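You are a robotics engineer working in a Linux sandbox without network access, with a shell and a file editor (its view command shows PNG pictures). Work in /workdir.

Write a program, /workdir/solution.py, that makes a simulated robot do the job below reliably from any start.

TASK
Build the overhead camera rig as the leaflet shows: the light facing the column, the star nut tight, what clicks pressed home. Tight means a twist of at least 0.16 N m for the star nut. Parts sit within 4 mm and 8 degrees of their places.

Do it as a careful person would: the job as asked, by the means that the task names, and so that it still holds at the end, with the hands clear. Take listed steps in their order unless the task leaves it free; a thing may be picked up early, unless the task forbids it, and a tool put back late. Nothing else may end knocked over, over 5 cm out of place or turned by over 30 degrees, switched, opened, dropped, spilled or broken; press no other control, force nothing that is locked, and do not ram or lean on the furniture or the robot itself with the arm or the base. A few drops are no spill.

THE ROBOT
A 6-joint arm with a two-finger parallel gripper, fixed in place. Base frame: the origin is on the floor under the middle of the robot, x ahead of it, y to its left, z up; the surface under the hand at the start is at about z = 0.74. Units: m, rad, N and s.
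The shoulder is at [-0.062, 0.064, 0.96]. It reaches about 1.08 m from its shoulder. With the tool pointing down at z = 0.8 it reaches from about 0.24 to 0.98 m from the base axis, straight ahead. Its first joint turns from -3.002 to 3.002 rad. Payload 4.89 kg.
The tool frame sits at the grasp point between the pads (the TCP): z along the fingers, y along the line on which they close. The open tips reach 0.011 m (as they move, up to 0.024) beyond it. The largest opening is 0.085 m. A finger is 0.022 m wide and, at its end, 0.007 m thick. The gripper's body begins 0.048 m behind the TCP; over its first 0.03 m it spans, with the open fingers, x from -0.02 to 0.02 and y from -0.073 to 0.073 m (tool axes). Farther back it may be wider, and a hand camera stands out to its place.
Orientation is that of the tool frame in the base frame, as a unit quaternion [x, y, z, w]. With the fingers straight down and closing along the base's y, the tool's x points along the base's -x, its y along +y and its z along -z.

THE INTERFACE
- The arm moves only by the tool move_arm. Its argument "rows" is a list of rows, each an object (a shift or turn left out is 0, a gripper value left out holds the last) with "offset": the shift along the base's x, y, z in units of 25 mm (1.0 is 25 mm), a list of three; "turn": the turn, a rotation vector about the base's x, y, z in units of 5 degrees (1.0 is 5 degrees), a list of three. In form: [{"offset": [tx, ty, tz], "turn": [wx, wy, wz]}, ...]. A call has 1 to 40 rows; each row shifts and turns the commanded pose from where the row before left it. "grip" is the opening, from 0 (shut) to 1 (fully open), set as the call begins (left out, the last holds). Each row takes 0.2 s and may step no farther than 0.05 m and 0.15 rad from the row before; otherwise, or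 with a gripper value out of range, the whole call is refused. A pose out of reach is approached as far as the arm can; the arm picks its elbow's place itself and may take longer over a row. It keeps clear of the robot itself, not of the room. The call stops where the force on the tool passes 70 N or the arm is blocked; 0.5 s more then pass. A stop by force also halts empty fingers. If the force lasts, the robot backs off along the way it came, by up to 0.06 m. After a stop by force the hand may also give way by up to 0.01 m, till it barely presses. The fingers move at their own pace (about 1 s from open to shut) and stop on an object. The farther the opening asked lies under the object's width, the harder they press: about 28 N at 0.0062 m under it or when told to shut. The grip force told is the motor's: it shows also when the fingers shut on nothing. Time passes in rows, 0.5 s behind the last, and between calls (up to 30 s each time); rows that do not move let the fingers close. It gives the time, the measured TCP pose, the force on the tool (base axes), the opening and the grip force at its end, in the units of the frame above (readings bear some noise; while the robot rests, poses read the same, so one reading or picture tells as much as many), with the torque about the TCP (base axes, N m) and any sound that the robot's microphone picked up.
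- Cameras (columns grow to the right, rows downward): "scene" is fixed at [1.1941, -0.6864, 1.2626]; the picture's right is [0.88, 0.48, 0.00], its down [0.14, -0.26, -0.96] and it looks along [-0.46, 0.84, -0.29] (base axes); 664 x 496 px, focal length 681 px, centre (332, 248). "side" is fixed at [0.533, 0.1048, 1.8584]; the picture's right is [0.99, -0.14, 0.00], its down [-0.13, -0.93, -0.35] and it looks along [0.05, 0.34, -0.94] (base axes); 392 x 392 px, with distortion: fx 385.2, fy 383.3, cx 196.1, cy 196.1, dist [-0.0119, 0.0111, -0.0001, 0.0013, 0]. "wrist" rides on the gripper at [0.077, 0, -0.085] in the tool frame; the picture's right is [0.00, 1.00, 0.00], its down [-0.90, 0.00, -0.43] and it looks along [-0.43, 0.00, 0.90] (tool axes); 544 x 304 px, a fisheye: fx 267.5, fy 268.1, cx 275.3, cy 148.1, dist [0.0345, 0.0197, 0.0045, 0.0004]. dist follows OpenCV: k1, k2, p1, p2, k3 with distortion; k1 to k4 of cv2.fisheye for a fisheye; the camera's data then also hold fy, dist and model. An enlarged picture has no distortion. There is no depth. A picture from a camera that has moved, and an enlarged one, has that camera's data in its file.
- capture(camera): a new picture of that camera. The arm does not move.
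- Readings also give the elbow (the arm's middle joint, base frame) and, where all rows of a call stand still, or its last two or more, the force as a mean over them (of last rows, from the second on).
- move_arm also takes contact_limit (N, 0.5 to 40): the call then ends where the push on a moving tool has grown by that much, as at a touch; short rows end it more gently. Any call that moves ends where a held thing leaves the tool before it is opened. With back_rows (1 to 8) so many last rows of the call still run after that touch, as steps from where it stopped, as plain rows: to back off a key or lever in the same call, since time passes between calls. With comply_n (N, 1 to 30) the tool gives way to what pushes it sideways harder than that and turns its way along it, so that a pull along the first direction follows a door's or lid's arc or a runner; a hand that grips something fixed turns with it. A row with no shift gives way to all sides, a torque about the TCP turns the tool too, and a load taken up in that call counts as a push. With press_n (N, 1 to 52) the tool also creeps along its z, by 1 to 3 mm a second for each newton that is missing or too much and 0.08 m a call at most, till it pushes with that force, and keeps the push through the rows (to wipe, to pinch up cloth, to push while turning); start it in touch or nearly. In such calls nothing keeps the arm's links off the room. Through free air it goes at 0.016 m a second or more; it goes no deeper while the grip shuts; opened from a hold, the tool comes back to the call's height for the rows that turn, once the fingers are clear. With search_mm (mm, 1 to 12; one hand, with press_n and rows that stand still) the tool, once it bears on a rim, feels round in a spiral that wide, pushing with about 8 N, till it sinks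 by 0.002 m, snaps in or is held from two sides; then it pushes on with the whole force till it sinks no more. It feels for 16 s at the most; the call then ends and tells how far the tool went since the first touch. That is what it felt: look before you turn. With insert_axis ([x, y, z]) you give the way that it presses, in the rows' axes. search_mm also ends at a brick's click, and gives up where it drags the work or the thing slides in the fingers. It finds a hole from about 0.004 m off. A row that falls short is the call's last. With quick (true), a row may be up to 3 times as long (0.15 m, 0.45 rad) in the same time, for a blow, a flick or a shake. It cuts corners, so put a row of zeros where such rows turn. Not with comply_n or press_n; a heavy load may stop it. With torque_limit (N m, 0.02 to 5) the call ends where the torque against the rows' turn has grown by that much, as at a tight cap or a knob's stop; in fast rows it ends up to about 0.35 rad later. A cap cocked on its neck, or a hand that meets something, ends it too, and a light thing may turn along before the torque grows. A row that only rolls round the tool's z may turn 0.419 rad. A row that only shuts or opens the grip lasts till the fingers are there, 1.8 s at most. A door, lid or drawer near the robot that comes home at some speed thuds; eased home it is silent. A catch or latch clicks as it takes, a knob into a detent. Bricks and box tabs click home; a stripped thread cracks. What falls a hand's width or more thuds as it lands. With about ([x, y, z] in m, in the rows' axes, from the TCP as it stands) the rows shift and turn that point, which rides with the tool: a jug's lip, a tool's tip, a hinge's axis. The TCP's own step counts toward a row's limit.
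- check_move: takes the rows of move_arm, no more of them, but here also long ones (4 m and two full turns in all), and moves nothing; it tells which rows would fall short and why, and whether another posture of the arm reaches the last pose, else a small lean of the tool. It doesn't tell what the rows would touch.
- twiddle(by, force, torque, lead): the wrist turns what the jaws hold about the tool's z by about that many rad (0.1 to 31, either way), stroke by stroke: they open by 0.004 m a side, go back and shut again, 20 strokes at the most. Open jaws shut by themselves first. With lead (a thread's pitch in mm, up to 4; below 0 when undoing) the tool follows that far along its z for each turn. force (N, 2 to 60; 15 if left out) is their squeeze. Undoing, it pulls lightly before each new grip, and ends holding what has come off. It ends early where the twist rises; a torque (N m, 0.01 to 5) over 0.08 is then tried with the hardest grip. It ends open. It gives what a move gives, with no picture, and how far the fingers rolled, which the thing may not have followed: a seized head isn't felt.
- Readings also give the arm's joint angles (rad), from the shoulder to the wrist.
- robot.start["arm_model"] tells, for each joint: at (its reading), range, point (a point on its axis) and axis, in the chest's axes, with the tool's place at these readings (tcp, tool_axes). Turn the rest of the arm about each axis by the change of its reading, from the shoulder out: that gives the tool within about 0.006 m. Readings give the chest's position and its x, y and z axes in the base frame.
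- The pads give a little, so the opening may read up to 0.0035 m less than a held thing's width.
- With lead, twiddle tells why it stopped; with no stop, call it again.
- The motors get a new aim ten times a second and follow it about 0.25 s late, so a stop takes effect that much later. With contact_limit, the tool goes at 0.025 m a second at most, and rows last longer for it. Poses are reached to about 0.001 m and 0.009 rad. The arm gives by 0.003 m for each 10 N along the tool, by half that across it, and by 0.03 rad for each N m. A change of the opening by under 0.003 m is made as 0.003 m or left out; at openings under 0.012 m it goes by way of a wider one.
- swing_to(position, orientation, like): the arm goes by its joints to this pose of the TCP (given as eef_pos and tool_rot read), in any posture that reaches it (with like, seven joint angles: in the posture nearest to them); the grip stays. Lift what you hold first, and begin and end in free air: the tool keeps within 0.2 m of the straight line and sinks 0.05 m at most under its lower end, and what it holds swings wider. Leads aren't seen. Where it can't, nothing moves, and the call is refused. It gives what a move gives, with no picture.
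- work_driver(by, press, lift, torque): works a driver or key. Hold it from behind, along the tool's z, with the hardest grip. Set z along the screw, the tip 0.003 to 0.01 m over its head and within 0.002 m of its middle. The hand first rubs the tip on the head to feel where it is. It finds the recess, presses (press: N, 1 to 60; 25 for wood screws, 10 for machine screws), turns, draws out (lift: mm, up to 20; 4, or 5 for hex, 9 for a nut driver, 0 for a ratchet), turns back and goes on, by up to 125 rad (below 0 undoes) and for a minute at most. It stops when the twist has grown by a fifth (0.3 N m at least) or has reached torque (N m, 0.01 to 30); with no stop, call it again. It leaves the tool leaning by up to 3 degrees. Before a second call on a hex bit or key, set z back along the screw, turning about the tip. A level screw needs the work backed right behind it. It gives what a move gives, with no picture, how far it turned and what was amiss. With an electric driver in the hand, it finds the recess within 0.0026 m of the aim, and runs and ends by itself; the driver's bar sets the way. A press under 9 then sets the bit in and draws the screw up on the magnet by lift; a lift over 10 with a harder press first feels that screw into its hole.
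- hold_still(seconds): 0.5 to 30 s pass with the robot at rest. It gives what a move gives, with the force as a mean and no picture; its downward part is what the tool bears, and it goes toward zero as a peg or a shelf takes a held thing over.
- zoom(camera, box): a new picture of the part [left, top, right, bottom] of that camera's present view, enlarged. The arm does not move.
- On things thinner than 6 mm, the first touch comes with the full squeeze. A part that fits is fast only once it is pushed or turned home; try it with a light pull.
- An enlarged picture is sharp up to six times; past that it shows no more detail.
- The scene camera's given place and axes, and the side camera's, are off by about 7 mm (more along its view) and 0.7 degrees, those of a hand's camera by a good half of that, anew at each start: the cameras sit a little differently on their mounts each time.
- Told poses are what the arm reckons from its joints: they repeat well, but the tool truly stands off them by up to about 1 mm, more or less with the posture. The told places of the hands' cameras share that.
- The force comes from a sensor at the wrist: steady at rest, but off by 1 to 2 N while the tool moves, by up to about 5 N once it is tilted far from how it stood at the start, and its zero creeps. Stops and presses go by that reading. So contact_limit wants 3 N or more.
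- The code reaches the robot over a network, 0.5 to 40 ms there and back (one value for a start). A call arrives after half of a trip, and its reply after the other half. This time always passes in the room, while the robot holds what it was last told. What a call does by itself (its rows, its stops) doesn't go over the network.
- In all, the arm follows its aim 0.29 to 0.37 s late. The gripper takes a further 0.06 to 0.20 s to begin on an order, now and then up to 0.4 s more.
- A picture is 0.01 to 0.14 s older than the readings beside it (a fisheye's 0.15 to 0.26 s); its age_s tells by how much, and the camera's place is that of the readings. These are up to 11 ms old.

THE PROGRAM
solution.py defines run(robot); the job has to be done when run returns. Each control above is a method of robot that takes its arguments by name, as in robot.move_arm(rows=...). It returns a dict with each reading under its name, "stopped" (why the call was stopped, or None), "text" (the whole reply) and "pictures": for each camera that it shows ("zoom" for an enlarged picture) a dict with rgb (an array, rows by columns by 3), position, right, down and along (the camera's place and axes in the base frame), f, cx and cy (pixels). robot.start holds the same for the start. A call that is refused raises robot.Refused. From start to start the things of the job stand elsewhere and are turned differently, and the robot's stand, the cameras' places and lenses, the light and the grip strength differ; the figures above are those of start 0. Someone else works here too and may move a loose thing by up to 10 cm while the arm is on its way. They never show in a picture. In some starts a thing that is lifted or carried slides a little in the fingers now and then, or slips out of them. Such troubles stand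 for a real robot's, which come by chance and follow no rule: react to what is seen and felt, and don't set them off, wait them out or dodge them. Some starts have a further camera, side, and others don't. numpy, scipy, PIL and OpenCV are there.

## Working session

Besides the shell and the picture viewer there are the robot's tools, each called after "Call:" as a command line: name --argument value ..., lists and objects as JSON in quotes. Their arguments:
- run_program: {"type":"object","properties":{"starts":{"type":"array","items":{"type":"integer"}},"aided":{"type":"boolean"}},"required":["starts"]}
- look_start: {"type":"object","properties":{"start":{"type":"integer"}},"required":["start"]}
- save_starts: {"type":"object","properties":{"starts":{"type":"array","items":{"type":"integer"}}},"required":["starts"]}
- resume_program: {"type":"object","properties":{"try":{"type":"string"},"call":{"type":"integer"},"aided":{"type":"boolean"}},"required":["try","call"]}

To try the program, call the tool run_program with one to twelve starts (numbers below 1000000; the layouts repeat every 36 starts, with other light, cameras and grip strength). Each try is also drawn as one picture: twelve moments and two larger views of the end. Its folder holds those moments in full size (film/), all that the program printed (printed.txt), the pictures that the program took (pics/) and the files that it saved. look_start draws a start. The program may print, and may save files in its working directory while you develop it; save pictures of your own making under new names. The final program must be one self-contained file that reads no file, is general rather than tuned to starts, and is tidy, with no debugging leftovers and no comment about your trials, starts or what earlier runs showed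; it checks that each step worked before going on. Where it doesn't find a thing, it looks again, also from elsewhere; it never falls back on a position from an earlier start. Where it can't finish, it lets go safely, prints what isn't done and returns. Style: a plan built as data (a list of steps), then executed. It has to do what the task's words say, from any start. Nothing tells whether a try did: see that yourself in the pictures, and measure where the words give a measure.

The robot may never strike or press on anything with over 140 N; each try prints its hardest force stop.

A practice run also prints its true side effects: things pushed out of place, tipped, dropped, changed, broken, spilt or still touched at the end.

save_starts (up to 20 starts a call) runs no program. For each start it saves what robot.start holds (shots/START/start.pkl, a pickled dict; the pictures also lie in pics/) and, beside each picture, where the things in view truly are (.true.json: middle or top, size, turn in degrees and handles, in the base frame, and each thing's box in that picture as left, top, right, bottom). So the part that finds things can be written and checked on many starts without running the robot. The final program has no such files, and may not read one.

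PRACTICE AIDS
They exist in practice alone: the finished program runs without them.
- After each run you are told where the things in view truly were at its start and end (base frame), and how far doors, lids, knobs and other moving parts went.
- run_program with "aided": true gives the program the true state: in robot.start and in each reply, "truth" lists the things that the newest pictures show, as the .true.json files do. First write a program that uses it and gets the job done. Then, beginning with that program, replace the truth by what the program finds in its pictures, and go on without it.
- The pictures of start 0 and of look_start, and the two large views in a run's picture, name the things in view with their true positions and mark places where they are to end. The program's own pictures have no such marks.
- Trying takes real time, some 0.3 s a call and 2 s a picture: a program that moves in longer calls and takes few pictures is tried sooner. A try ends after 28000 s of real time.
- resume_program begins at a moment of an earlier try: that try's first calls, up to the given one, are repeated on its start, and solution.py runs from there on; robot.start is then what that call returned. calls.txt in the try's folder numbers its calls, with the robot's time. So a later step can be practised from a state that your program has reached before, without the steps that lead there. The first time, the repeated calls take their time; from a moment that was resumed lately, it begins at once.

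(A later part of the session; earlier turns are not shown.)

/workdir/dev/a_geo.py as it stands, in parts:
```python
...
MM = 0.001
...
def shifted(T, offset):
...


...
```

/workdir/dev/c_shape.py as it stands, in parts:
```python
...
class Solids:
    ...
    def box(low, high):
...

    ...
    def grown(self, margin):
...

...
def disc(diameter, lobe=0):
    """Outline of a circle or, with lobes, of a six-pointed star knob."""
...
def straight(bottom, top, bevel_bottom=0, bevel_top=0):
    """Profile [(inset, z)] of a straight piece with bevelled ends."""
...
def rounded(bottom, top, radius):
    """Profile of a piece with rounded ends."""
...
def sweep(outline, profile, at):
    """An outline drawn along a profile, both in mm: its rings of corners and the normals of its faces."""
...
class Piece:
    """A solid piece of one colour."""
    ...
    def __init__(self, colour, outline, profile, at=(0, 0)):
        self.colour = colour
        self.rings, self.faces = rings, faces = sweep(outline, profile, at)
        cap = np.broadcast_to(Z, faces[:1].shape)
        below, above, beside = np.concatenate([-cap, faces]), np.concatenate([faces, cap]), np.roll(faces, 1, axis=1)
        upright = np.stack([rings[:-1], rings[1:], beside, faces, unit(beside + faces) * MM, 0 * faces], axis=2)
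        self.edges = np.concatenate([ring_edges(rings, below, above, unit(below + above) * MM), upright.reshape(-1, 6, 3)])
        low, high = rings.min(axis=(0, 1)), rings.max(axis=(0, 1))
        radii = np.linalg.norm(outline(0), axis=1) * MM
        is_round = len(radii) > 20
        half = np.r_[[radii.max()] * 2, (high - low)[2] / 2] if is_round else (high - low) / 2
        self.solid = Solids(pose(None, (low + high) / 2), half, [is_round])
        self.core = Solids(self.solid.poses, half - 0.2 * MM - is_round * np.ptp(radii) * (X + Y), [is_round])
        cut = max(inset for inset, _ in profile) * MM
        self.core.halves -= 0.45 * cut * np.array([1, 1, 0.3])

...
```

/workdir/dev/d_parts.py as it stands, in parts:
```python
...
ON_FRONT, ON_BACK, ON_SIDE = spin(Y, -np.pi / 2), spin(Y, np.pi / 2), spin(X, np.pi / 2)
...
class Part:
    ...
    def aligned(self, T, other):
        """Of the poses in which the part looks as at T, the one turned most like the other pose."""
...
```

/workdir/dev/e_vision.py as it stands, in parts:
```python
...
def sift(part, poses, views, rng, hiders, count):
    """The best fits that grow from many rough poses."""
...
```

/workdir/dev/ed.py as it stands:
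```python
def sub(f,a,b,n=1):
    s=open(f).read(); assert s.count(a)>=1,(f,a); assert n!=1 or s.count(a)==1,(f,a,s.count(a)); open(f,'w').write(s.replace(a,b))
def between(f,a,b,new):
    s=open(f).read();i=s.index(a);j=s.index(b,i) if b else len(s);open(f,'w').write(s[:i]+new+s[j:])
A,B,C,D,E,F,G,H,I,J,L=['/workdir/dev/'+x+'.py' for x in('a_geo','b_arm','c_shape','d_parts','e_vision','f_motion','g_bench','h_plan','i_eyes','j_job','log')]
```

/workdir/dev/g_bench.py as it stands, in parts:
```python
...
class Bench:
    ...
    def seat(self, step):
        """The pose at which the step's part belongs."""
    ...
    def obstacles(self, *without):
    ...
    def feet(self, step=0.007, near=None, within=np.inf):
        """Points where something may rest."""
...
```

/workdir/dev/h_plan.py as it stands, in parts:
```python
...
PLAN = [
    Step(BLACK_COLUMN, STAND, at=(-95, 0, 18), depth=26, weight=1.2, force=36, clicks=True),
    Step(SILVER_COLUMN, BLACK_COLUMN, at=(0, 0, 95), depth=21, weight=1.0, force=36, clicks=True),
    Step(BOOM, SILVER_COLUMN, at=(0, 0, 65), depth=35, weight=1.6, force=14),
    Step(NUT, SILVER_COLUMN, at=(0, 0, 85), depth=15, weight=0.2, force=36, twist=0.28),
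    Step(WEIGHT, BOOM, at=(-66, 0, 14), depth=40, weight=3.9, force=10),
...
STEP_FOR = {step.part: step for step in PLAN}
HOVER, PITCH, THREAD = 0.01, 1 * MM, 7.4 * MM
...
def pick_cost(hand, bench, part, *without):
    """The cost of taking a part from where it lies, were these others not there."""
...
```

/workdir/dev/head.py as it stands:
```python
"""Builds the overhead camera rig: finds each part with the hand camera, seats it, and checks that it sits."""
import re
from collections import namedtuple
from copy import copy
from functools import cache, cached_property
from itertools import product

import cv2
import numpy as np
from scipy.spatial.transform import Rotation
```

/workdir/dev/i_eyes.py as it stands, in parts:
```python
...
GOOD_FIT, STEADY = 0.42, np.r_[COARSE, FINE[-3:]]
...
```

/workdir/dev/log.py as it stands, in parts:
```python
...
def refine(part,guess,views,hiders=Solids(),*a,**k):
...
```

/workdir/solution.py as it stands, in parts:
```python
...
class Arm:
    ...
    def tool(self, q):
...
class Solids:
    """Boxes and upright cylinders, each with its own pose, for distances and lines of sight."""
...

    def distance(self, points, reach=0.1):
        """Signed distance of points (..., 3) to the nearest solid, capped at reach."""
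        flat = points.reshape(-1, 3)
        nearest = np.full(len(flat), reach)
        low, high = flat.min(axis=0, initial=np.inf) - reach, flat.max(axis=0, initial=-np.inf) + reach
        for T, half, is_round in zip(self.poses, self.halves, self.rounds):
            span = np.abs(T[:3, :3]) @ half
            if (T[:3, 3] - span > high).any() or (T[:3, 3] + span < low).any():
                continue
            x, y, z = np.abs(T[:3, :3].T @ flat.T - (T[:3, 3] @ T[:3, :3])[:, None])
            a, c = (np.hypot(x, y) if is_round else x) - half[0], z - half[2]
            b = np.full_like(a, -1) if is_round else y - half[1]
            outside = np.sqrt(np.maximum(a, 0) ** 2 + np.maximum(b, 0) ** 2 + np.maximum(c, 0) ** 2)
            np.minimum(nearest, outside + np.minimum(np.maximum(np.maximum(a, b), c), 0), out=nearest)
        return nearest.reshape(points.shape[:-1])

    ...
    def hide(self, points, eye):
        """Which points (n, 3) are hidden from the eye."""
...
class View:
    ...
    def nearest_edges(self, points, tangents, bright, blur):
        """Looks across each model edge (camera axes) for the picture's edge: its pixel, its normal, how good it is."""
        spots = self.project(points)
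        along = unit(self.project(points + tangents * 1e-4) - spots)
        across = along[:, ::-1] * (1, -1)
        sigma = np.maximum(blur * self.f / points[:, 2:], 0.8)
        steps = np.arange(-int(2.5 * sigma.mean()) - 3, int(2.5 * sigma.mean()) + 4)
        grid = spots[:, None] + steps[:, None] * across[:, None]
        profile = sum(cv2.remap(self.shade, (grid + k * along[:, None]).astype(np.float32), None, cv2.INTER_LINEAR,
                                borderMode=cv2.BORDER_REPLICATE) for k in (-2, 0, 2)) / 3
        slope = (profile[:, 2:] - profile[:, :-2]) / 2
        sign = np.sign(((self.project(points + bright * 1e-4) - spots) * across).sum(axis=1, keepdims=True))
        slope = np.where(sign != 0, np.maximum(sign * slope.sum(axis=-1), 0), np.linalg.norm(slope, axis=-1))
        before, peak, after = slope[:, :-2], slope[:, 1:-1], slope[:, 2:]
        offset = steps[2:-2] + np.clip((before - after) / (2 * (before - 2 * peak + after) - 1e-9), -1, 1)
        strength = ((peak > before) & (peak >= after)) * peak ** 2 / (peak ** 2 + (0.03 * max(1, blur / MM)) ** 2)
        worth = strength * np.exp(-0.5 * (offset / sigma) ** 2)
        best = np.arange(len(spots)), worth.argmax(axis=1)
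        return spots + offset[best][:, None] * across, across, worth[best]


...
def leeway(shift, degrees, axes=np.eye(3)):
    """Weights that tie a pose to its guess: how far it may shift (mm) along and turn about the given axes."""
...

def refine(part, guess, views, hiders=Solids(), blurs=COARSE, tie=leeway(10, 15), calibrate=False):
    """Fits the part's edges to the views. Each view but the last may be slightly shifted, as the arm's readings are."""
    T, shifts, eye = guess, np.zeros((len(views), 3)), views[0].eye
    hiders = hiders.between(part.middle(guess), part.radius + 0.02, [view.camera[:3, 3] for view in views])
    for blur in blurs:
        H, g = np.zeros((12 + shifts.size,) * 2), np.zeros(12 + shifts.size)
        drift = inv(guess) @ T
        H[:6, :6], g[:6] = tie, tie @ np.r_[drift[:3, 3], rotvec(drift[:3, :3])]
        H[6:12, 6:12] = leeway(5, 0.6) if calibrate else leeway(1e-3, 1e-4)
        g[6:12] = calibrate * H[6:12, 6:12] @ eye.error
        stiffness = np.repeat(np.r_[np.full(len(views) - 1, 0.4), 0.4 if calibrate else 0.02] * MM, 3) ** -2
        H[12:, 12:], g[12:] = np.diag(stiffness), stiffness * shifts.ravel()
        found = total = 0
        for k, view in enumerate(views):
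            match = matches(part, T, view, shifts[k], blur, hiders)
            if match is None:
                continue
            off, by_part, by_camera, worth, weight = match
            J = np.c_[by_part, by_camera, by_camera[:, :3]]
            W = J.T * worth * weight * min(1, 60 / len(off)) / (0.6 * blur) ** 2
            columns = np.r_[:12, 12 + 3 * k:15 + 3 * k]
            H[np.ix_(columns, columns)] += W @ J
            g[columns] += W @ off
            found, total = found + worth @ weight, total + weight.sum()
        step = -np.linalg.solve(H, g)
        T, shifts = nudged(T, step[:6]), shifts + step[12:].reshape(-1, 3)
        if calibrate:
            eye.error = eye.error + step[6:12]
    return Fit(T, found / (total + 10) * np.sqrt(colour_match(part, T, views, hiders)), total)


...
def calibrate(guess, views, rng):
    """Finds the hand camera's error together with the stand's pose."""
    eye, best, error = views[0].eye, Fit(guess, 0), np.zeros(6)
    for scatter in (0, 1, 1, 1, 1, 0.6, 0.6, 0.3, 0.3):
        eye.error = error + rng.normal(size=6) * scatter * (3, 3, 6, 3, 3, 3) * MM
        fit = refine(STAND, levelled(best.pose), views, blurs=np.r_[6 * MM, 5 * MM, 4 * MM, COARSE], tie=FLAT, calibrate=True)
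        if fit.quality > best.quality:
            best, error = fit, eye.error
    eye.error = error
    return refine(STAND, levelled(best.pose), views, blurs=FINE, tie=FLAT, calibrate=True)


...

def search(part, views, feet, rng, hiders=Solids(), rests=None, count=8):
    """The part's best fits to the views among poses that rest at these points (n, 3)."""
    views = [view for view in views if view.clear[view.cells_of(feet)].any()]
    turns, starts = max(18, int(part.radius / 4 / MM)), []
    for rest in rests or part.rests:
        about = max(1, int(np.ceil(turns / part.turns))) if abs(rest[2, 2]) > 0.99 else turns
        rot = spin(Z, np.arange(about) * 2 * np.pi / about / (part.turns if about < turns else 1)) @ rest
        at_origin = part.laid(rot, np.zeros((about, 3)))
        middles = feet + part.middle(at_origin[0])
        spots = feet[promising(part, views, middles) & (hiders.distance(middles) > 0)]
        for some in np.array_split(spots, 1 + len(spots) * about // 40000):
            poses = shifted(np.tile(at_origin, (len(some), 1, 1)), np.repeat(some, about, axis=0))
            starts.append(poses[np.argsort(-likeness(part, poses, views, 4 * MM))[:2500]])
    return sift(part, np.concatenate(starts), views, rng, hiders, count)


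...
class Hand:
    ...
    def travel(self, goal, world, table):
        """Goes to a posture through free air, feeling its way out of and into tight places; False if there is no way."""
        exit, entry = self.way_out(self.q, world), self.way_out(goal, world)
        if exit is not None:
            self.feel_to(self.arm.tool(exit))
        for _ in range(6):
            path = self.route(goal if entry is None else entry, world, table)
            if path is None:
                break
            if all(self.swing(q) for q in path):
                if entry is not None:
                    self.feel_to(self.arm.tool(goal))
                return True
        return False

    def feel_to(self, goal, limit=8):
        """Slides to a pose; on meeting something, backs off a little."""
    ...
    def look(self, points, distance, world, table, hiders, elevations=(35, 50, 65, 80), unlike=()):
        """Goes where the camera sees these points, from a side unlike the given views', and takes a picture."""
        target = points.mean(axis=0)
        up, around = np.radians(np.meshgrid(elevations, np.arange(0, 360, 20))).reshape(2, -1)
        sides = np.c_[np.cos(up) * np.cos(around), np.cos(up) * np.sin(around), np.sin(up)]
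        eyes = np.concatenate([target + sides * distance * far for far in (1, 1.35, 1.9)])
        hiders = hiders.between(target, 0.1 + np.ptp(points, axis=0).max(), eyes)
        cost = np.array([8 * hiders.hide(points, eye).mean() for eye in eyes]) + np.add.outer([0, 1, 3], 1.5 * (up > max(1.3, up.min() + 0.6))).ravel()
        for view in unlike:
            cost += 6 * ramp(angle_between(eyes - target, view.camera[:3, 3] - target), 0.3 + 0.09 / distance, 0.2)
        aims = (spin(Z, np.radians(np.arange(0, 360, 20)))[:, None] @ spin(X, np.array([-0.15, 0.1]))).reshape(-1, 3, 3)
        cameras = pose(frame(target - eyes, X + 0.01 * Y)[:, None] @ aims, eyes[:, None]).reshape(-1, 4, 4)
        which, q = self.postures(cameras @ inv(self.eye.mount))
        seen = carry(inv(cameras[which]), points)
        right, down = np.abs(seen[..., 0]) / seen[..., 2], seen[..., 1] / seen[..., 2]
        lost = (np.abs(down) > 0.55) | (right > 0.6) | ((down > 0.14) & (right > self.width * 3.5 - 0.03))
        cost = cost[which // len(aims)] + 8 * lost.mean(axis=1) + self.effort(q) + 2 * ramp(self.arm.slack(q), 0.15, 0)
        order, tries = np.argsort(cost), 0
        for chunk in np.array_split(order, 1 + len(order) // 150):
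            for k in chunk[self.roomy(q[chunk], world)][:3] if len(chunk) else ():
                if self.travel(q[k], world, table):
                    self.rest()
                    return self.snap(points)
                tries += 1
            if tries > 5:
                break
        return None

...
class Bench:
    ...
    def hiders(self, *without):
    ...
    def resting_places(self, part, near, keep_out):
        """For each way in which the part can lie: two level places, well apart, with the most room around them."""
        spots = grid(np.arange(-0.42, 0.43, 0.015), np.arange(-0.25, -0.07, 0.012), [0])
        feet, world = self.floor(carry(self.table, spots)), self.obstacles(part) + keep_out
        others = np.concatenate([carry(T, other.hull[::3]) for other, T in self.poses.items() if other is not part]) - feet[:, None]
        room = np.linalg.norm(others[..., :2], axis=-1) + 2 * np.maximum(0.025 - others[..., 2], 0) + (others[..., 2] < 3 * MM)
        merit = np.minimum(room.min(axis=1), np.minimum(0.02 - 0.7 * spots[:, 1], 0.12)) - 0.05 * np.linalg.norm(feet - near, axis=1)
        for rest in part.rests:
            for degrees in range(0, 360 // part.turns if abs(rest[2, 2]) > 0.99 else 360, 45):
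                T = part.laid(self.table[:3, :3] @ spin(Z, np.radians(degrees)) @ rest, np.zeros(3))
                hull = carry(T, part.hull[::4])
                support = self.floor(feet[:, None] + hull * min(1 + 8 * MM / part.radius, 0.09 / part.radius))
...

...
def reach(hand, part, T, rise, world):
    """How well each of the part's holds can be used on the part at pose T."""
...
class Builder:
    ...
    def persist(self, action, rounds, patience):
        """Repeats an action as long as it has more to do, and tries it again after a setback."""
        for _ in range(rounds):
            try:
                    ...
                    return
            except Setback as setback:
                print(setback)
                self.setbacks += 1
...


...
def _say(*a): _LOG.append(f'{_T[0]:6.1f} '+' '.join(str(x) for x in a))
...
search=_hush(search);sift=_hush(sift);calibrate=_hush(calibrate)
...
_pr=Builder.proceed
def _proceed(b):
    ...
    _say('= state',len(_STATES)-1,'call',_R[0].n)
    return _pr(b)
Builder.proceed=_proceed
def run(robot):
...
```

```bash
cd /workdir/dev; python3 - <<'EOF'
from ed import *
sub(E,"def search(part, views, feet, rng, hiders=Solids(), rests=None, count=8):","def search(part, views, feet, rng, hiders=Solids(), count=8):")
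sub(E,"for rest in rests or part.rests:","for rest in part.rests:")
sub(E,"tie=leeway(10, 15), calibrate=False):","tie=leeway(10, 15), calibrating=False):")
sub(E,"leeway(5, 0.6) if calibrate else","leeway(5, 0.6) if calibrating else")
sub(E,"g[6:12] = calibrate * H","g[6:12] = calibrating * H")
sub(E,"0.4 if calibrate else","0.4 if calibrating else")
sub(E,"        if calibrate:\n","        if calibrating:\n")
sub(E,"calibrate=True","calibrating=True",2)
sub(E,"grid = spots[:, None] + steps","lines = spots[:, None] + steps")
sub(E,"(grid + k * along[:, None])","(lines + k * along[:, None])")
sub(C,'''def distance(self, points, reach=0.1):
        """Signed distance of points (..., 3) to the nearest solid, capped at reach."""''','''def distance(self, points, most=0.1):
        """Signed distance of points (..., 3) to the nearest solid, capped at `most`."""''')
sub(C,"np.full(len(flat), reach)","np.full(len(flat), most)")
sub(C,"initial=np.inf) - reach, flat.max(axis=0, initial=-np.inf) + reach","initial=np.inf) - most, flat.max(axis=0, initial=-np.inf) + most")
sub(F,"exit, entry = ","outlet, inlet = ")
sub(F,"if exit is not None:\n            self.feel_to(self.arm.tool(exit))","if outlet is not None:\n            self.feel_to(self.arm.tool(outlet))")
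sub(F,"goal if entry is None else entry","goal if inlet is None else inlet")
sub(F,"if entry is not None:","if inlet is not None:")
sub(F,'''        cost = np.array([8 * hiders.hide(points, eye).mean() for eye in eyes]) + np.add.outer([0, 1, 3], 1.5 * (up > max(1.3, up.min() + 0.6))).ravel()
''','''        cost = np.array([8 * hiders.hide(points, eye).mean() for eye in eyes])
        cost += np.add.outer([0, 1, 3], 1.5 * (up > max(1.3, up.min() + 0.6))).ravel()
''')
sub(J,'''        """Repeats an action as long as it has more to do, and tries it again after a setback."""''','''        """Repeats an action as long as it has more to do, and tries it again after a setback of any kind."""''')
sub(J,"except Setback as setback:\n                print(setback)","except Exception as setback:\n                print('setback:', setback)")
sub(L,"    return _pr(b)\n","    try: return _pr(b)\n    except Setback: raise\n    except Exception:\n        import traceback;print(traceback.format_exc()[-700:]);_say('! CRASH',traceback.format_exc());raise\n")
EOF
cat > mk.sh <<'EOF'
#!/bin/bash
cd /workdir; python3 - "$@" <<'PY'
import sys,glob,ast
parts=[open(f).read().strip('\n') for f in ['dev/head.py']+sorted(glob.glob('dev/[a-j]_*.py'))]
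parts+=['import time,pickle\n'+open(f).read() for f in sys.argv[1:]]
s='\n\n\n'.join(parts)+'\n';ast.parse(s);open('solution.py','w').write(s);print(s.count('\n'),'lines')
PY
EOF
./mk.sh; cd ..; awk 'length>135 {print FILENAME": "FNR": "length}' solution.py | head -30; python3 - <<'EOF'
import ast,re,collections
s=open('/workdir/solution.py').read();t=ast.parse(s)
names=collections.Counter(re.findall(r'[A-Za-z_]\w*',re.sub(r'""".*?"""|#.*','',s,flags=0)))
for n in ast.walk(t):
    if isinstance(n,(ast.FunctionDef,ast.ClassDef)) and names[n.name]<2: print('unused def',n.name)
    if isinstance(n,ast.FunctionDef):
        st={x.id for x in ast.walk(n) if isinstance(x,ast.Name) and isinstance(x.ctx,ast.Store)}|{a.arg for a in n.args.args}
        ld={x.id for x in ast.walk(n) if isinstance(x,ast.Name) and isinstance(x.ctx,ast.Load)}
        u=st-ld-{'_','self'}
        if u: print(n.name,u)
for n in t.body:
    if isinstance(n,ast.Assign):
        for x in ast.walk(n):
            if isinstance(x,ast.Name) and isinstance(x.ctx,ast.Store) and names[x.id]<2: print('unused const',x.id)
at=collections.Counter(x.attr for x in ast.walk(t) if isinstance(x,ast.Attribute) and isinstance(x.ctx,ast.Load))
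print({x.attr for x in ast.walk(t) if isinstance(x,ast.Attribute) and isinstance(x.ctx,ast.Store) and not at[x.attr]})
EOF
```

```text
2302 lines
solution.py: 536: 139
solution.py: 843: 138
solution.py: 1429: 136
solution.py: 1673: 138
unused def run
unused def __add__
{'faces'}
```

```bash
cd /workdir/dev; awk 'length>130 {print FILENAME": "FNR": "$0}' [a-j]_*.py
```

```text
d_parts.py: 31:     def __init__(self, name, pieces, turns=1, rests=(UPRIGHT,), holds=(), spares=(), spacing=1.5, reversible=False, squashed=None):
d_parts.py: 145:              holds=[(at, axis, width) for at, width in (((-95, 0, 35), 36.8), ((95, 55, 29), 28.8)) for axis in (X, Y)], spacing=2)
d_parts.py: 169: CAMERA = Part('camera', [Piece(BLACK, oblong(53.7, 43.7, 2.7), rounded(24.5, 58.5, 2.7)), Piece(BLACK, disc(31.7), straight(0, 24.5, 1.5))]
d_parts.py: 175: MICROPHONE = Part('microphone', [Piece(METAL, disc(22), straight(0, 40, 0.6, 0.6)), Piece(BLACK, disc(16), straight(40, 60, 0, 2)),
d_parts.py: 181:              1, (ON_FRONT, UPRIGHT, ON_SIDE, INVERTED, ON_BACK), [(65 * Z, X, 20), (65 * Z, Y, 56), (31 * Z, Y, 14), (31 * Z, X, 14)])
e_vision.py: 291:         steps = rng.normal(size=(len(poses), 50, 6)) * size * MM * np.r_[1, 1, 1, [1 / part.radius] * 3] * rng.random((len(poses), 50, 1))
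g_bench.py: 39:         return (tops + around.grown(margin)).at(self.table) + Solids.box(self.base - (0.2, 0.2, 1), self.base + (0.14, 0.2, -0.14))
g_bench.py: 68:         others = np.concatenate([carry(T, other.hull[::3]) for other, T in self.poses.items() if other is not part]) - feet[:, None]
g_bench.py: 70:         merit = np.minimum(room.min(axis=1), np.minimum(0.02 - 0.7 * spots[:, 1], 0.12)) - 0.05 * np.linalg.norm(feet - near, axis=1)
h_plan.py: 25: Pull = namedtuple('Pull', 'way costs swept blockers')  # of the stand: its poses, the holds' costs, what it sweeps, the parts in its way
h_plan.py: 82:     others = [step.part for step in PLAN[PLAN.index(STEP_FOR[part]) + 1:] if step.part in bench.poses and step.part not in bench.rig]
h_plan.py: 85:     return [other for other in others[:3] if pick_cost(hand, bench, part, other) < limit and pick_cost(hand, bench, other) < np.inf]
i_eyes.py: 93:             view = self.hand.look(points, distance, bench.obstacles(), bench.table, bench.hiders(part, through), unlike=[*unlike, *views])
i_eyes.py: 103:         fits = [refine(part, guess, views, hiders)] + sift(part, scattered(part, guess, self.rng, 10, 25), views, self.rng, hiders, 2)
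i_eyes.py: 158:             fit = refine(base, base.aligned(bench.seat(STEP_FOR[base]), bench.poses[base]), views, bench.hiders(base), STEADY, tie)
i_eyes.py: 231:         error = max(np.hypot(across / doubt, height) / (3.3 * MM), max(tilt, turn) / np.radians(6.5), 0.3 / max(fit.quality, 0.01))
j_job.py: 27:         way, world = shifted(np.tile(tool, (4, 1, 1)), -np.outer(np.linspace(0, back, 4), tool[:3, 2])), self.bench.obstacles(part)
j_job.py: 134:         entered = THREAD + 3 * MM if step.twist else (step.depth - 8 if step.part.squashed else np.clip(step.depth / 2, 4, 6)) * MM
```

```bash
cd /workdir/dev; python3 - <<'EOF'
from ed import *
sub(C,"        self.rings, self.faces = rings, faces = sweep(outline, profile, at)\n","        rings, faces = sweep(outline, profile, at)\n        self.rings = rings\n")
sub(D,"spares=(), spacing=1.5, reversible=False, squashed=None):","spares=(), spacing=1.5,\n                 reversible=False, squashed=None):")
sub(D,"for axis in (X, Y)], spacing=2)","for axis in (X, Y)],\n             spacing=2)")
sub(D,"rounded(24.5, 58.5, 2.7)), Piece(BLACK, disc(31.7)","rounded(24.5, 58.5, 2.7)),\n                         Piece(BLACK, disc(31.7)")
sub(D,"straight(0, 40, 0.6, 0.6)), Piece(BLACK, disc(16)","straight(0, 40, 0.6, 0.6)),\n                                 Piece(BLACK, disc(16)")
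sub(D,"INVERTED, ON_BACK), [(65 * Z, X, 20)","INVERTED, ON_BACK),\n             [(65 * Z, X, 20)")
sub(E,"        steps = rng.normal(size=(len(poses), 50, 6)) * size * MM * np.r_[1, 1, 1, [1 / part.radius] * 3] * rng.random((len(poses), 50, 1))\n",
"        scale = size * MM * np.r_[1, 1, 1, [1 / part.radius] * 3]\n        steps = rng.normal(size=(len(poses), 50, 6)) * scale * rng.random((len(poses), 50, 1))\n")
sub(G,"        return (tops + around.grown(margin)).at(self.table) + Solids.box(self.base - (0.2, 0.2, 1), self.base + (0.14, 0.2, -0.14))\n",
"        pedestal = Solids.box(self.base - (0.2, 0.2, 1), self.base + (0.14, 0.2, -0.14))\n        return (tops + around.grown(margin)).at(self.table) + pedestal\n")
sub(G,"if other is not part]) - feet[:, None]\n","if other is not part])\n        others = others - feet[:, None]\n")
sub(G,"np.minimum(0.02 - 0.7 * spots[:, 1], 0.12)) - 0.05 * np.linalg.norm(feet - near, axis=1)\n","np.minimum(0.02 - 0.7 * spots[:, 1], 0.12))\n        merit -= 0.05 * np.linalg.norm(feet - near, axis=1)\n")
sub(H,"  # of the stand: its poses, the holds' costs, what it sweeps, the parts in its way","  # the stand's poses, its holds' costs, what it sweeps, parts in its way")
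sub(H,"    others = [step.part for step in PLAN[PLAN.index(STEP_FOR[part]) + 1:] if step.part in bench.poses and step.part not in bench.rig]\n",
"    later = PLAN[PLAN.index(STEP_FOR[part]) + 1:]\n    others = [step.part for step in later if step.part in bench.poses and step.part not in bench.rig]\n")
sub(H,"    return [other for other in others[:3] if pick_cost(hand, bench, part, other) < limit and pick_cost","    return [other for other in others[:3]\n            if pick_cost(hand, bench, part, other) < limit and pick_cost")
sub(I,"bench.hiders(part, through), unlike=[*unlike, *views])","bench.hiders(part, through),\n                                  unlike=[*unlike, *views])")
sub(I,"        fits = [refine(part, guess, views, hiders)] + sift(part, scattered","        fits = [refine(part, guess, views, hiders)]\n        fits += sift(part, scattered")
sub(I,"            fit = refine(base, base.aligned(bench.seat(STEP_FOR[base]), bench.poses[base]), views, bench.hiders(base), STEADY, tie)\n",
"            guess = base.aligned(bench.seat(STEP_FOR[base]), bench.poses[base])\n            fit = refine(base, guess, views, bench.hiders(base), STEADY, tie)\n")
sub(I,"        error = max(np.hypot(across / doubt, height) / (3.3 * MM), max(tilt, turn) / np.radians(6.5), 0.3 / max(fit.quality, 0.01))\n        return error < (1.6 if proven else 1)",
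"        errors = np.hypot(across / doubt, height) / (3.3 * MM), max(tilt, turn) / np.radians(6.5), 0.3 / max(fit.quality, 0.01)\n        return max(errors) < (1.6 if proven else 1)")
sub(J,"        way, world = shifted(np.tile(tool, (4, 1, 1)), -np.outer(np.linspace(0, back, 4), tool[:3, 2])), self.bench.obstacles(part)\n",
"        way = shifted(np.tile(tool, (4, 1, 1)), -np.outer(np.linspace(0, back, 4), tool[:3, 2]))\n        world = self.bench.obstacles(part)\n")
sub(J,"        entered = THREAD + 3 * MM if step.twist else (step.depth - 8 if step.part.squashed else np.clip(step.depth / 2, 4, 6)) * MM\n",
"        entered = (step.depth - 8 if step.part.squashed else np.clip(step.depth / 2, 4, 6)) * MM\n        entered = THREAD + 3 * MM if step.twist else entered\n")
EOF
grep -n "\.faces" [a-j]_*.py; awk 'length>130 {print FILENAME": "FNR": "$0}' [a-j]_*.py; ./mk.sh dev/log.py
```

```text
2445 lines
```

Call:
run_program --starts '[37,42,45,49,50,52,72,44]'

```text
start 37: the program ran to its end; ended at 1459 s after 766 calls; force stops 0; side effects: none; picture: runs/038_start37/film.png
truly, at the start (base frame, m): slate stand middle [0.686, 0.507, 0.762], turned -50.0 degrees; red boom middle [0.523, 0.852, 0.771], turned -50.0 degrees; counterweight middle [0.406, 0.599, 0.762], turned 92.0 degrees; small camera middle [0.938, 0.429, 0.762], turned -48.0 degrees; black column middle [0.449, 0.799, 0.806], turned -35.0 degrees; silver column middle [0.53, 0.741, 0.798], turned -35.0 degrees; star nut middle [0.605, 0.391, 0.75], turned -150.0 degrees; battery pack middle [0.886, 0.308, 0.759], turned 51.0 degrees; microphone middle [0.777, 0.182, 0.755], turned -135.0 degrees; foam windscreen middle [0.763, 0.293, 0.768], turned 59.0 degrees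; video light middle [0.956, 0.227, 0.758], turned -29.0 degrees; gas knob middle [-0.124, 0.678, 0.75], turned -45.0 degrees; gas cartridge middle [-0.007, 0.795, 0.774], turned -45.0 degrees
truly, at the end (base frame, m): slate stand middle [0.675, 0.5, 0.762], turned -54.0 degrees; red boom middle [0.639, 0.55, 0.945], turned -53.0 degrees; counterweight middle [0.58, 0.628, 0.948], turned 67.0 degrees; small camera middle [0.691, 0.481, 0.937], turned -53.0 degrees; black column middle [0.619, 0.577, 0.816], turned -52.0 degrees; silver column middle [0.619, 0.577, 0.904], turned -52.0 degrees; star nut middle [0.619, 0.577, 0.949], turned -104.0 degrees; battery pack middle [0.692, 0.48, 0.974], turned 127.0 degrees; microphone middle [0.654, 0.53, 0.961], turned -142.0 degrees; foam windscreen middle [0.655, 0.53, 0.992], turned 79.0 degrees; video light middle [0.775, 0.456, 0.801], turned -54.0 degrees; camera board middle [0.858, 0.289, 0.748], turned -45.0 degrees; lemon oil bottle middle [1.015, -0.093, 0.806], turned -45.0 degrees; chilli oil bottle middle [1.075, -0.033, 0.806], turned -45.0 degrees; dome nut middle [0.955, -0.153, 0.758], turned -45.0 degrees
cpu 171

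start 42: the program ran to its end; ended at 1277 s after 677 calls; force stops 0; side effects: none; picture: runs/038_start42/film.png
truly, at the start (base frame, m): slate stand middle [0.598, 0.542, 0.762], turned -48.0 degrees; red boom middle [0.256, 0.735, 0.775], turned -40.0 degrees; counterweight middle [0.316, 0.846, 0.762], turned -156.0 degrees; small camera middle [0.773, 0.278, 0.779], turned -137.0 degrees; black column middle [0.375, 0.803, 0.806], turned -45.0 degrees; silver column middle [0.445, 0.732, 0.798], turned -45.0 degrees; star nut middle [0.472, 0.451, 0.75], turned 109.0 degrees; battery pack middle [0.855, 0.205, 0.759], turned -120.0 degrees; microphone middle [0.911, 0.351, 0.754], turned 46.0 degrees; foam windscreen middle [0.988, 0.292, 0.76], turned -144.0 degrees; video light middle [0.588, 0.319, 0.75], turned -89.0 degrees
truly, at the end (base frame, m): slate stand middle [0.579, 0.528, 0.762], turned -57.0 degrees; red boom middle [0.546, 0.579, 0.945], turned -56.0 degrees; counterweight middle [0.49, 0.662, 0.948], turned -171.0 degrees; small camera middle [0.593, 0.508, 0.937], turned -57.0 degrees; black column middle [0.527, 0.607, 0.816], turned -55.0 degrees; silver column middle [0.527, 0.607, 0.904], turned -55.0 degrees; star nut middle [0.527, 0.607, 0.949], turned 71.0 degrees; battery pack middle [0.594, 0.507, 0.975], turned -57.0 degrees; microphone middle [0.559, 0.559, 0.961], turned -132.0 degrees; foam windscreen middle [0.56, 0.558, 0.992], turned -111.0 degrees; video light middle [0.677, 0.479, 0.801], turned -56.0 degrees; column board middle [0.354, 0.711, 0.748], turned -45.0 degrees; gas cartridge middle [-0.078, 0.795, 0.774], turned -45.0 degrees
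cpu 140

start 45: the program ran to its end; ended at 1263 s after 655 calls; force stops 0; side effects: none; picture: runs/038_start45/film.png
truly, at the start (base frame, m): slate stand middle [0.677, 0.489, 0.762], turned -51.0 degrees; red boom middle [0.337, 0.605, 0.775], turned -47.0 degrees; counterweight middle [0.356, 0.823, 0.758], turned -78.0 degrees; small camera middle [1.015, 0.239, 0.779], turned 96.0 degrees; black column middle [0.421, 0.75, 0.806], turned -47.0 degrees; silver column middle [0.488, 0.677, 0.798], turned -47.0 degrees; star nut middle [0.486, 0.791, 0.75], turned -44.0 degrees; battery pack middle [0.754, 0.171, 0.757], turned 107.0 degrees; microphone middle [0.932, 0.316, 0.759], turned -14.0 degrees; foam windscreen middle [0.828, 0.131, 0.768], turned -137.0 degrees; video light middle [0.971, 0.144, 0.753], turned -44.0 degrees; column board middle [0.396, 0.659, 0.748], turned -47.0 degrees
truly, at the end (base frame, m): slate stand middle [0.656, 0.475, 0.762], turned -60.0 degrees; red boom middle [0.626, 0.528, 0.945], turned -60.0 degrees; counterweight middle [0.577, 0.613, 0.948], turned -96.0 degrees; small camera middle [0.669, 0.454, 0.937], turned 120.0 degrees; black column middle [0.609, 0.557, 0.816], turned -149.0 degrees; silver column middle [0.609, 0.557, 0.904], turned -59.0 degrees; star nut middle [0.609, 0.557, 0.949], turned -52.0 degrees; battery pack middle [0.67, 0.453, 0.975], turned 120.0 degrees; microphone middle [0.638, 0.507, 0.961], turned -169.0 degrees; foam windscreen middle [0.639, 0.506, 0.992], turned -102.0 degrees; video light middle [0.75, 0.418, 0.801], turned -61.0 degrees; leaflet middle [0.734, 0.574, 1.05], turned -45.0 degrees; column board middle [0.396, 0.659, 0.748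], turned -47.0 degrees
cpu 130

start 49: the program ran to its end; ended at 1360 s after 705 calls; force stops 0; side effects: none; picture: runs/038_start49/film.png
truly, at the start (base frame, m): slate stand middle [0.607, 0.371, 0.762], turned 126.0 degrees; red boom middle [0.323, 0.544, 0.775], turned -55.0 degrees; counterweight middle [0.44, 0.572, 0.762], turned 157.0 degrees; small camera middle [1.019, 0.117, 0.771], turned 46.0 degrees; black column middle [0.427, 0.689, 0.806], turned -44.0 degrees; silver column middle [0.498, 0.619, 0.798], turned -44.0 degrees; star nut middle [0.489, 0.719, 0.75], turned -164.0 degrees; battery pack middle [0.876, 0.236, 0.759], turned -97.0 degrees; microphone middle [0.717, 0.172, 0.759], turned 140.0 degrees; foam windscreen middle [0.835, 0.171, 0.768], turned 16.0 degrees; video light middle [0.729, 0.225, 0.758], turned -151.0 degrees; leaflet middle [0.735, 0.503, 1.05], turned -45.0 degrees; column board middle [0.407, 0.597, 0.748], turned -44.0 degrees
truly, at the end (base frame, m): slate stand middle [0.617, 0.399, 0.762], turned 126.0 degrees; red boom middle [0.652, 0.349, 0.945], turned 125.0 degrees; counterweight middle [0.71, 0.269, 0.948], turned 121.0 degrees; small camera middle [0.603, 0.419, 0.937], turned 125.0 degrees; black column middle [0.672, 0.322, 0.816], turned -54.0 degrees; silver column middle [0.672, 0.322, 0.904], turned -54.0 degrees; star nut middle [0.672, 0.322, 0.949], turned 133.0 degrees; battery pack middle [0.602, 0.42, 0.975], turned -55.0 degrees; microphone middle [0.638, 0.369, 0.961], turned -123.0 degrees; foam windscreen middle [0.638, 0.369, 0.992], turned 35.0 degrees; video light middle [0.518, 0.444, 0.801], turned 125.0 degrees; leaflet middle [0.735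, 0.503, 1.05], turned -45.0 degrees; camera board middle [0.817, 0.177, 0.748], turned -42.0 degrees
cpu 158

start 50: the program ran to its end; ended at 2593 s after 1270 calls; force stops 0; side effects: none; picture: runs/038_start50/film.png
truly, at the start (base frame, m): slate stand middle [0.593, 0.491, 0.762], turned -47.0 degrees; red boom middle [0.323, 0.875, 0.772], turned 31.0 degrees; counterweight middle [0.518, 0.67, 0.761], turned 88.0 degrees; small camera middle [0.742, 0.57, 0.771], turned -11.0 degrees; black column middle [0.437, 0.84, 0.806], turned -49.0 degrees; silver column middle [0.503, 0.765, 0.798], turned -49.0 degrees; star nut middle [0.372, 0.63, 0.758], turned -131.0 degrees; battery pack middle [0.94, 0.369, 0.759], turned -24.0 degrees; microphone middle [0.803, 0.205, 0.759], turned 6.0 degrees; foam windscreen middle [0.826, 0.37, 0.768], turned 167.0 degrees; video light middle [0.915, 0.229, 0.755], turned -45.0 degrees; wooden post middle [0.874, -0.164, 0.768], turned -45.0 degrees; dome nut middle [0.92, -0.118, 0.758], turned -45.0 degrees; lemon oil bottle middle [0.98, -0.058, 0.806], turned -45.0 degrees; wooden post middle [0.93, -0.22, 0.768], turned -45.0 degrees; dome nut middle [0.976, -0.174, 0.758], turned -45.0 degrees
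truly, at the end (base frame, m): slate stand middle [0.599, 0.492, 0.762], turned -33.0 degrees; red boom middle [0.548, 0.525, 0.945], turned -32.0 degrees; counterweight middle [0.465, 0.578, 0.948], turned 82.0 degrees; small camera middle [0.621, 0.48, 0.937], turned -32.0 degrees; black column middle [0.519, 0.543, 0.816], turned -122.0 degrees; silver column middle [0.519, 0.543, 0.904], turned -32.0 degrees; star nut middle [0.52, 0.543, 0.949], turned -85.0 degrees; battery pack middle [0.622, 0.479, 0.974], turned -32.0 degrees; microphone middle [0.569, 0.512, 0.961], turned -143.0 degrees; foam windscreen middle [0.569, 0.512, 0.992], turned -175.0 degrees; video light middle [0.709, 0.488, 0.801], turned -33.0 degrees; column board middle [0.41, 0.75, 0.748], turned -49.0 degrees; gas cartridge middle [-0.042, 0.83, 0.774], turned -45.0 degrees
setback: the black column has left the fingers
setback: the star nut has left the fingers
setback: there is no free way
setback: the star nut has moved
setback: there is no free way
cpu 435

start 52: the program ran to its end; ended at 1395 s after 723 calls; force stops 0; side effects: none; picture: runs/038_start52/film.png
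truly, at the start (base frame, m): slate stand middle [0.544, 0.445, 0.762], turned -45.0 degrees; red boom middle [0.238, 0.599, 0.775], turned -45.0 degrees; counterweight middle [0.365, 0.415, 0.754], turned 69.0 degrees; small camera middle [0.741, 0.269, 0.779], turned -32.0 degrees; black column middle [0.316, 0.747, 0.806], turned -45.0 degrees; silver column middle [0.387, 0.677, 0.798], turned -45.0 degrees; star nut middle [0.419, 0.721, 0.753], turned 5.0 degrees; battery pack middle [0.491, 0.294, 0.751], turned 117.0 degrees; microphone middle [0.797, 0.308, 0.759], turned 61.0 degrees; foam windscreen middle [0.845, 0.326, 0.76], turned -129.0 degrees; video light middle [0.854, 0.255, 0.758], turned 29.0 degrees; leaflet middle [0.628, 0.538, 1.05], turned -45.0 degrees
truly, at the end (base frame, m): slate stand middle [0.54, 0.421, 0.762], turned -55.0 degrees; red boom middle [0.505, 0.471, 0.945], turned -54.0 degrees; counterweight middle [0.448, 0.552, 0.948], turned 75.0 degrees; small camera middle [0.555, 0.402, 0.937], turned -55.0 degrees; black column middle [0.486, 0.499, 0.816], turned -54.0 degrees; silver column middle [0.486, 0.499, 0.904], turned -54.0 degrees; star nut middle [0.486, 0.499, 0.949], turned -46.0 degrees; battery pack middle [0.556, 0.401, 0.974], turned 125.0 degrees; microphone middle [0.519, 0.451, 0.961], turned -137.0 degrees; foam windscreen middle [0.52, 0.451, 0.992], turned -119.0 degrees; video light middle [0.641, 0.375, 0.801], turned -54.0 degrees; column board middle [0.295, 0.655, 0.748], turned -45.0 degrees; gas cartridge middle [-0.149, 0.724, 0.774], turned -45.0 degrees
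cpu 160

start 72: the program ran to its end; ended at 1140 s after 607 calls; force stops 0; side effects: none; picture: runs/038_start72/film.png
truly, at the start (base frame, m): slate stand middle [0.654, 0.508, 0.762], turned -53.0 degrees; red boom middle [0.347, 0.618, 0.775], turned -45.0 degrees; counterweight middle [0.412, 0.858, 0.759], turned -167.0 degrees; small camera middle [0.902, 0.201, 0.779], turned -141.0 degrees; black column middle [0.425, 0.766, 0.806], turned -45.0 degrees; silver column middle [0.495, 0.695, 0.798], turned -45.0 degrees; star nut middle [0.394, 0.73, 0.758], turned 91.0 degrees; battery pack middle [0.75, 0.295, 0.759], turned 9.0 degrees; microphone middle [0.695, 0.27, 0.754], turned 138.0 degrees; foam windscreen middle [0.863, 0.117, 0.768], turned -106.0 degrees; video light middle [0.752, 0.136, 0.75], turned -108.0 degrees
truly, at the end (base frame, m): slate stand middle [0.649, 0.485, 0.762], turned -63.0 degrees; red boom middle [0.621, 0.539, 0.945], turned -62.0 degrees; counterweight middle [0.575, 0.626, 0.948], turned 118.0 degrees; small camera middle [0.661, 0.463, 0.937], turned 117.0 degrees; black column middle [0.605, 0.569, 0.816], turned -152.0 degrees; silver column middle [0.605, 0.569, 0.904], turned -62.0 degrees; star nut middle [0.605, 0.569, 0.949], turned 67.0 degrees; battery pack middle [0.662, 0.463, 0.974], turned -63.0 degrees; microphone middle [0.632, 0.518, 0.961], turned -145.0 degrees; foam windscreen middle [0.633, 0.517, 0.992], turned -48.0 degrees; video light middle [0.741, 0.427, 0.801], turned -63.0 degrees; camera board middle [0.872, 0.259, 0.748], turned -42.0 degrees; leaflet middle [0.734, 0.574, 1.05], turned -45.0 degrees
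cpu 115

start 44: the program ran to its end; ended at 1362 s after 694 calls; force stops 0; side effects: rig battery is still touched; picture: runs/038_start44/film.png
truly, at the start (base frame, m): slate stand middle [0.431, 0.426, 0.762], turned 140.0 degrees; red boom middle [0.236, 0.645, 0.775], turned -46.0 degrees; counterweight middle [0.217, 0.818, 0.759], turned -45.0 degrees; small camera middle [0.748, 0.338, 0.779], turned 104.0 degrees; black column middle [0.318, 0.791, 0.806], turned -46.0 degrees; silver column middle [0.387, 0.719, 0.798], turned -46.0 degrees; star nut middle [0.47, 0.587, 0.75], turned 85.0 degrees; battery pack middle [0.62, 0.449, 0.751], turned -58.0 degrees; microphone middle [0.701, 0.269, 0.759], turned 68.0 degrees; foam windscreen middle [0.647, 0.257, 0.768], turned -51.0 degrees; video light middle [0.815, 0.248, 0.758], turned 75.0 degrees; leaflet middle [0.593, 0.573, 1.05], turned -45.0 degrees; column board middle [0.295, 0.7, 0.748], turned -46.0 degrees
truly, at the end (base frame, m): slate stand middle [0.431, 0.426, 0.762], turned 140.0 degrees; red boom middle [0.478, 0.386, 0.945], turned 139.0 degrees; counterweight middle [0.553, 0.322, 0.946], turned -35.0 degrees; small camera middle [0.413, 0.443, 0.94], turned 139.0 degrees; black column middle [0.504, 0.364, 0.816], turned -129.0 degrees; silver column middle [0.504, 0.364, 0.904], turned -130.0 degrees; star nut middle [0.503, 0.364, 0.949], turned 87.0 degrees; battery pack middle [0.221, 0.646, 0.795], turned 57.0 degrees; microphone middle [0.701, 0.269, 0.759], turned 94.0 degrees; foam windscreen middle [0.647, 0.257, 0.768], turned -51.0 degrees; video light middle [0.815, 0.248, 0.758], turned 80.0 degrees; column board middle [0.295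, 0.7, 0.748], turned -46.0 degrees; gas cartridge middle [-0.184, 0.759, 0.774], turned -45.0 degrees; cartridge rest middle [-0.181, 0.762, 0.748], turned -45.0 degrees
setback: the battery gets no nearer to its place
setback: the battery cannot be put there as it is held
setback: the battery cannot be put there as it is held
setback: the battery cannot be put there as it is held
setback: the battery cannot be put there as it is held
setback: the battery cannot be put there as it is held
setback: the battery cannot be put there as it is held
setback: the battery cannot be put there as it is held
setback: the battery cannot be put there as it is held
setback: the battery cannot be put there as it is held
setback: the battery cannot be put there as it is held
setback: the battery cannot be put there as it is held
setback: the battery cannot be put there as it is held
setback: the battery cannot be put there as it is held
setback: the battery cannot be put there as it is held
setback: the battery cannot be put there as it is held
setback: the battery cannot be put there as it is held
not done: battery, microphone, windscreen, light
cpu 155
```

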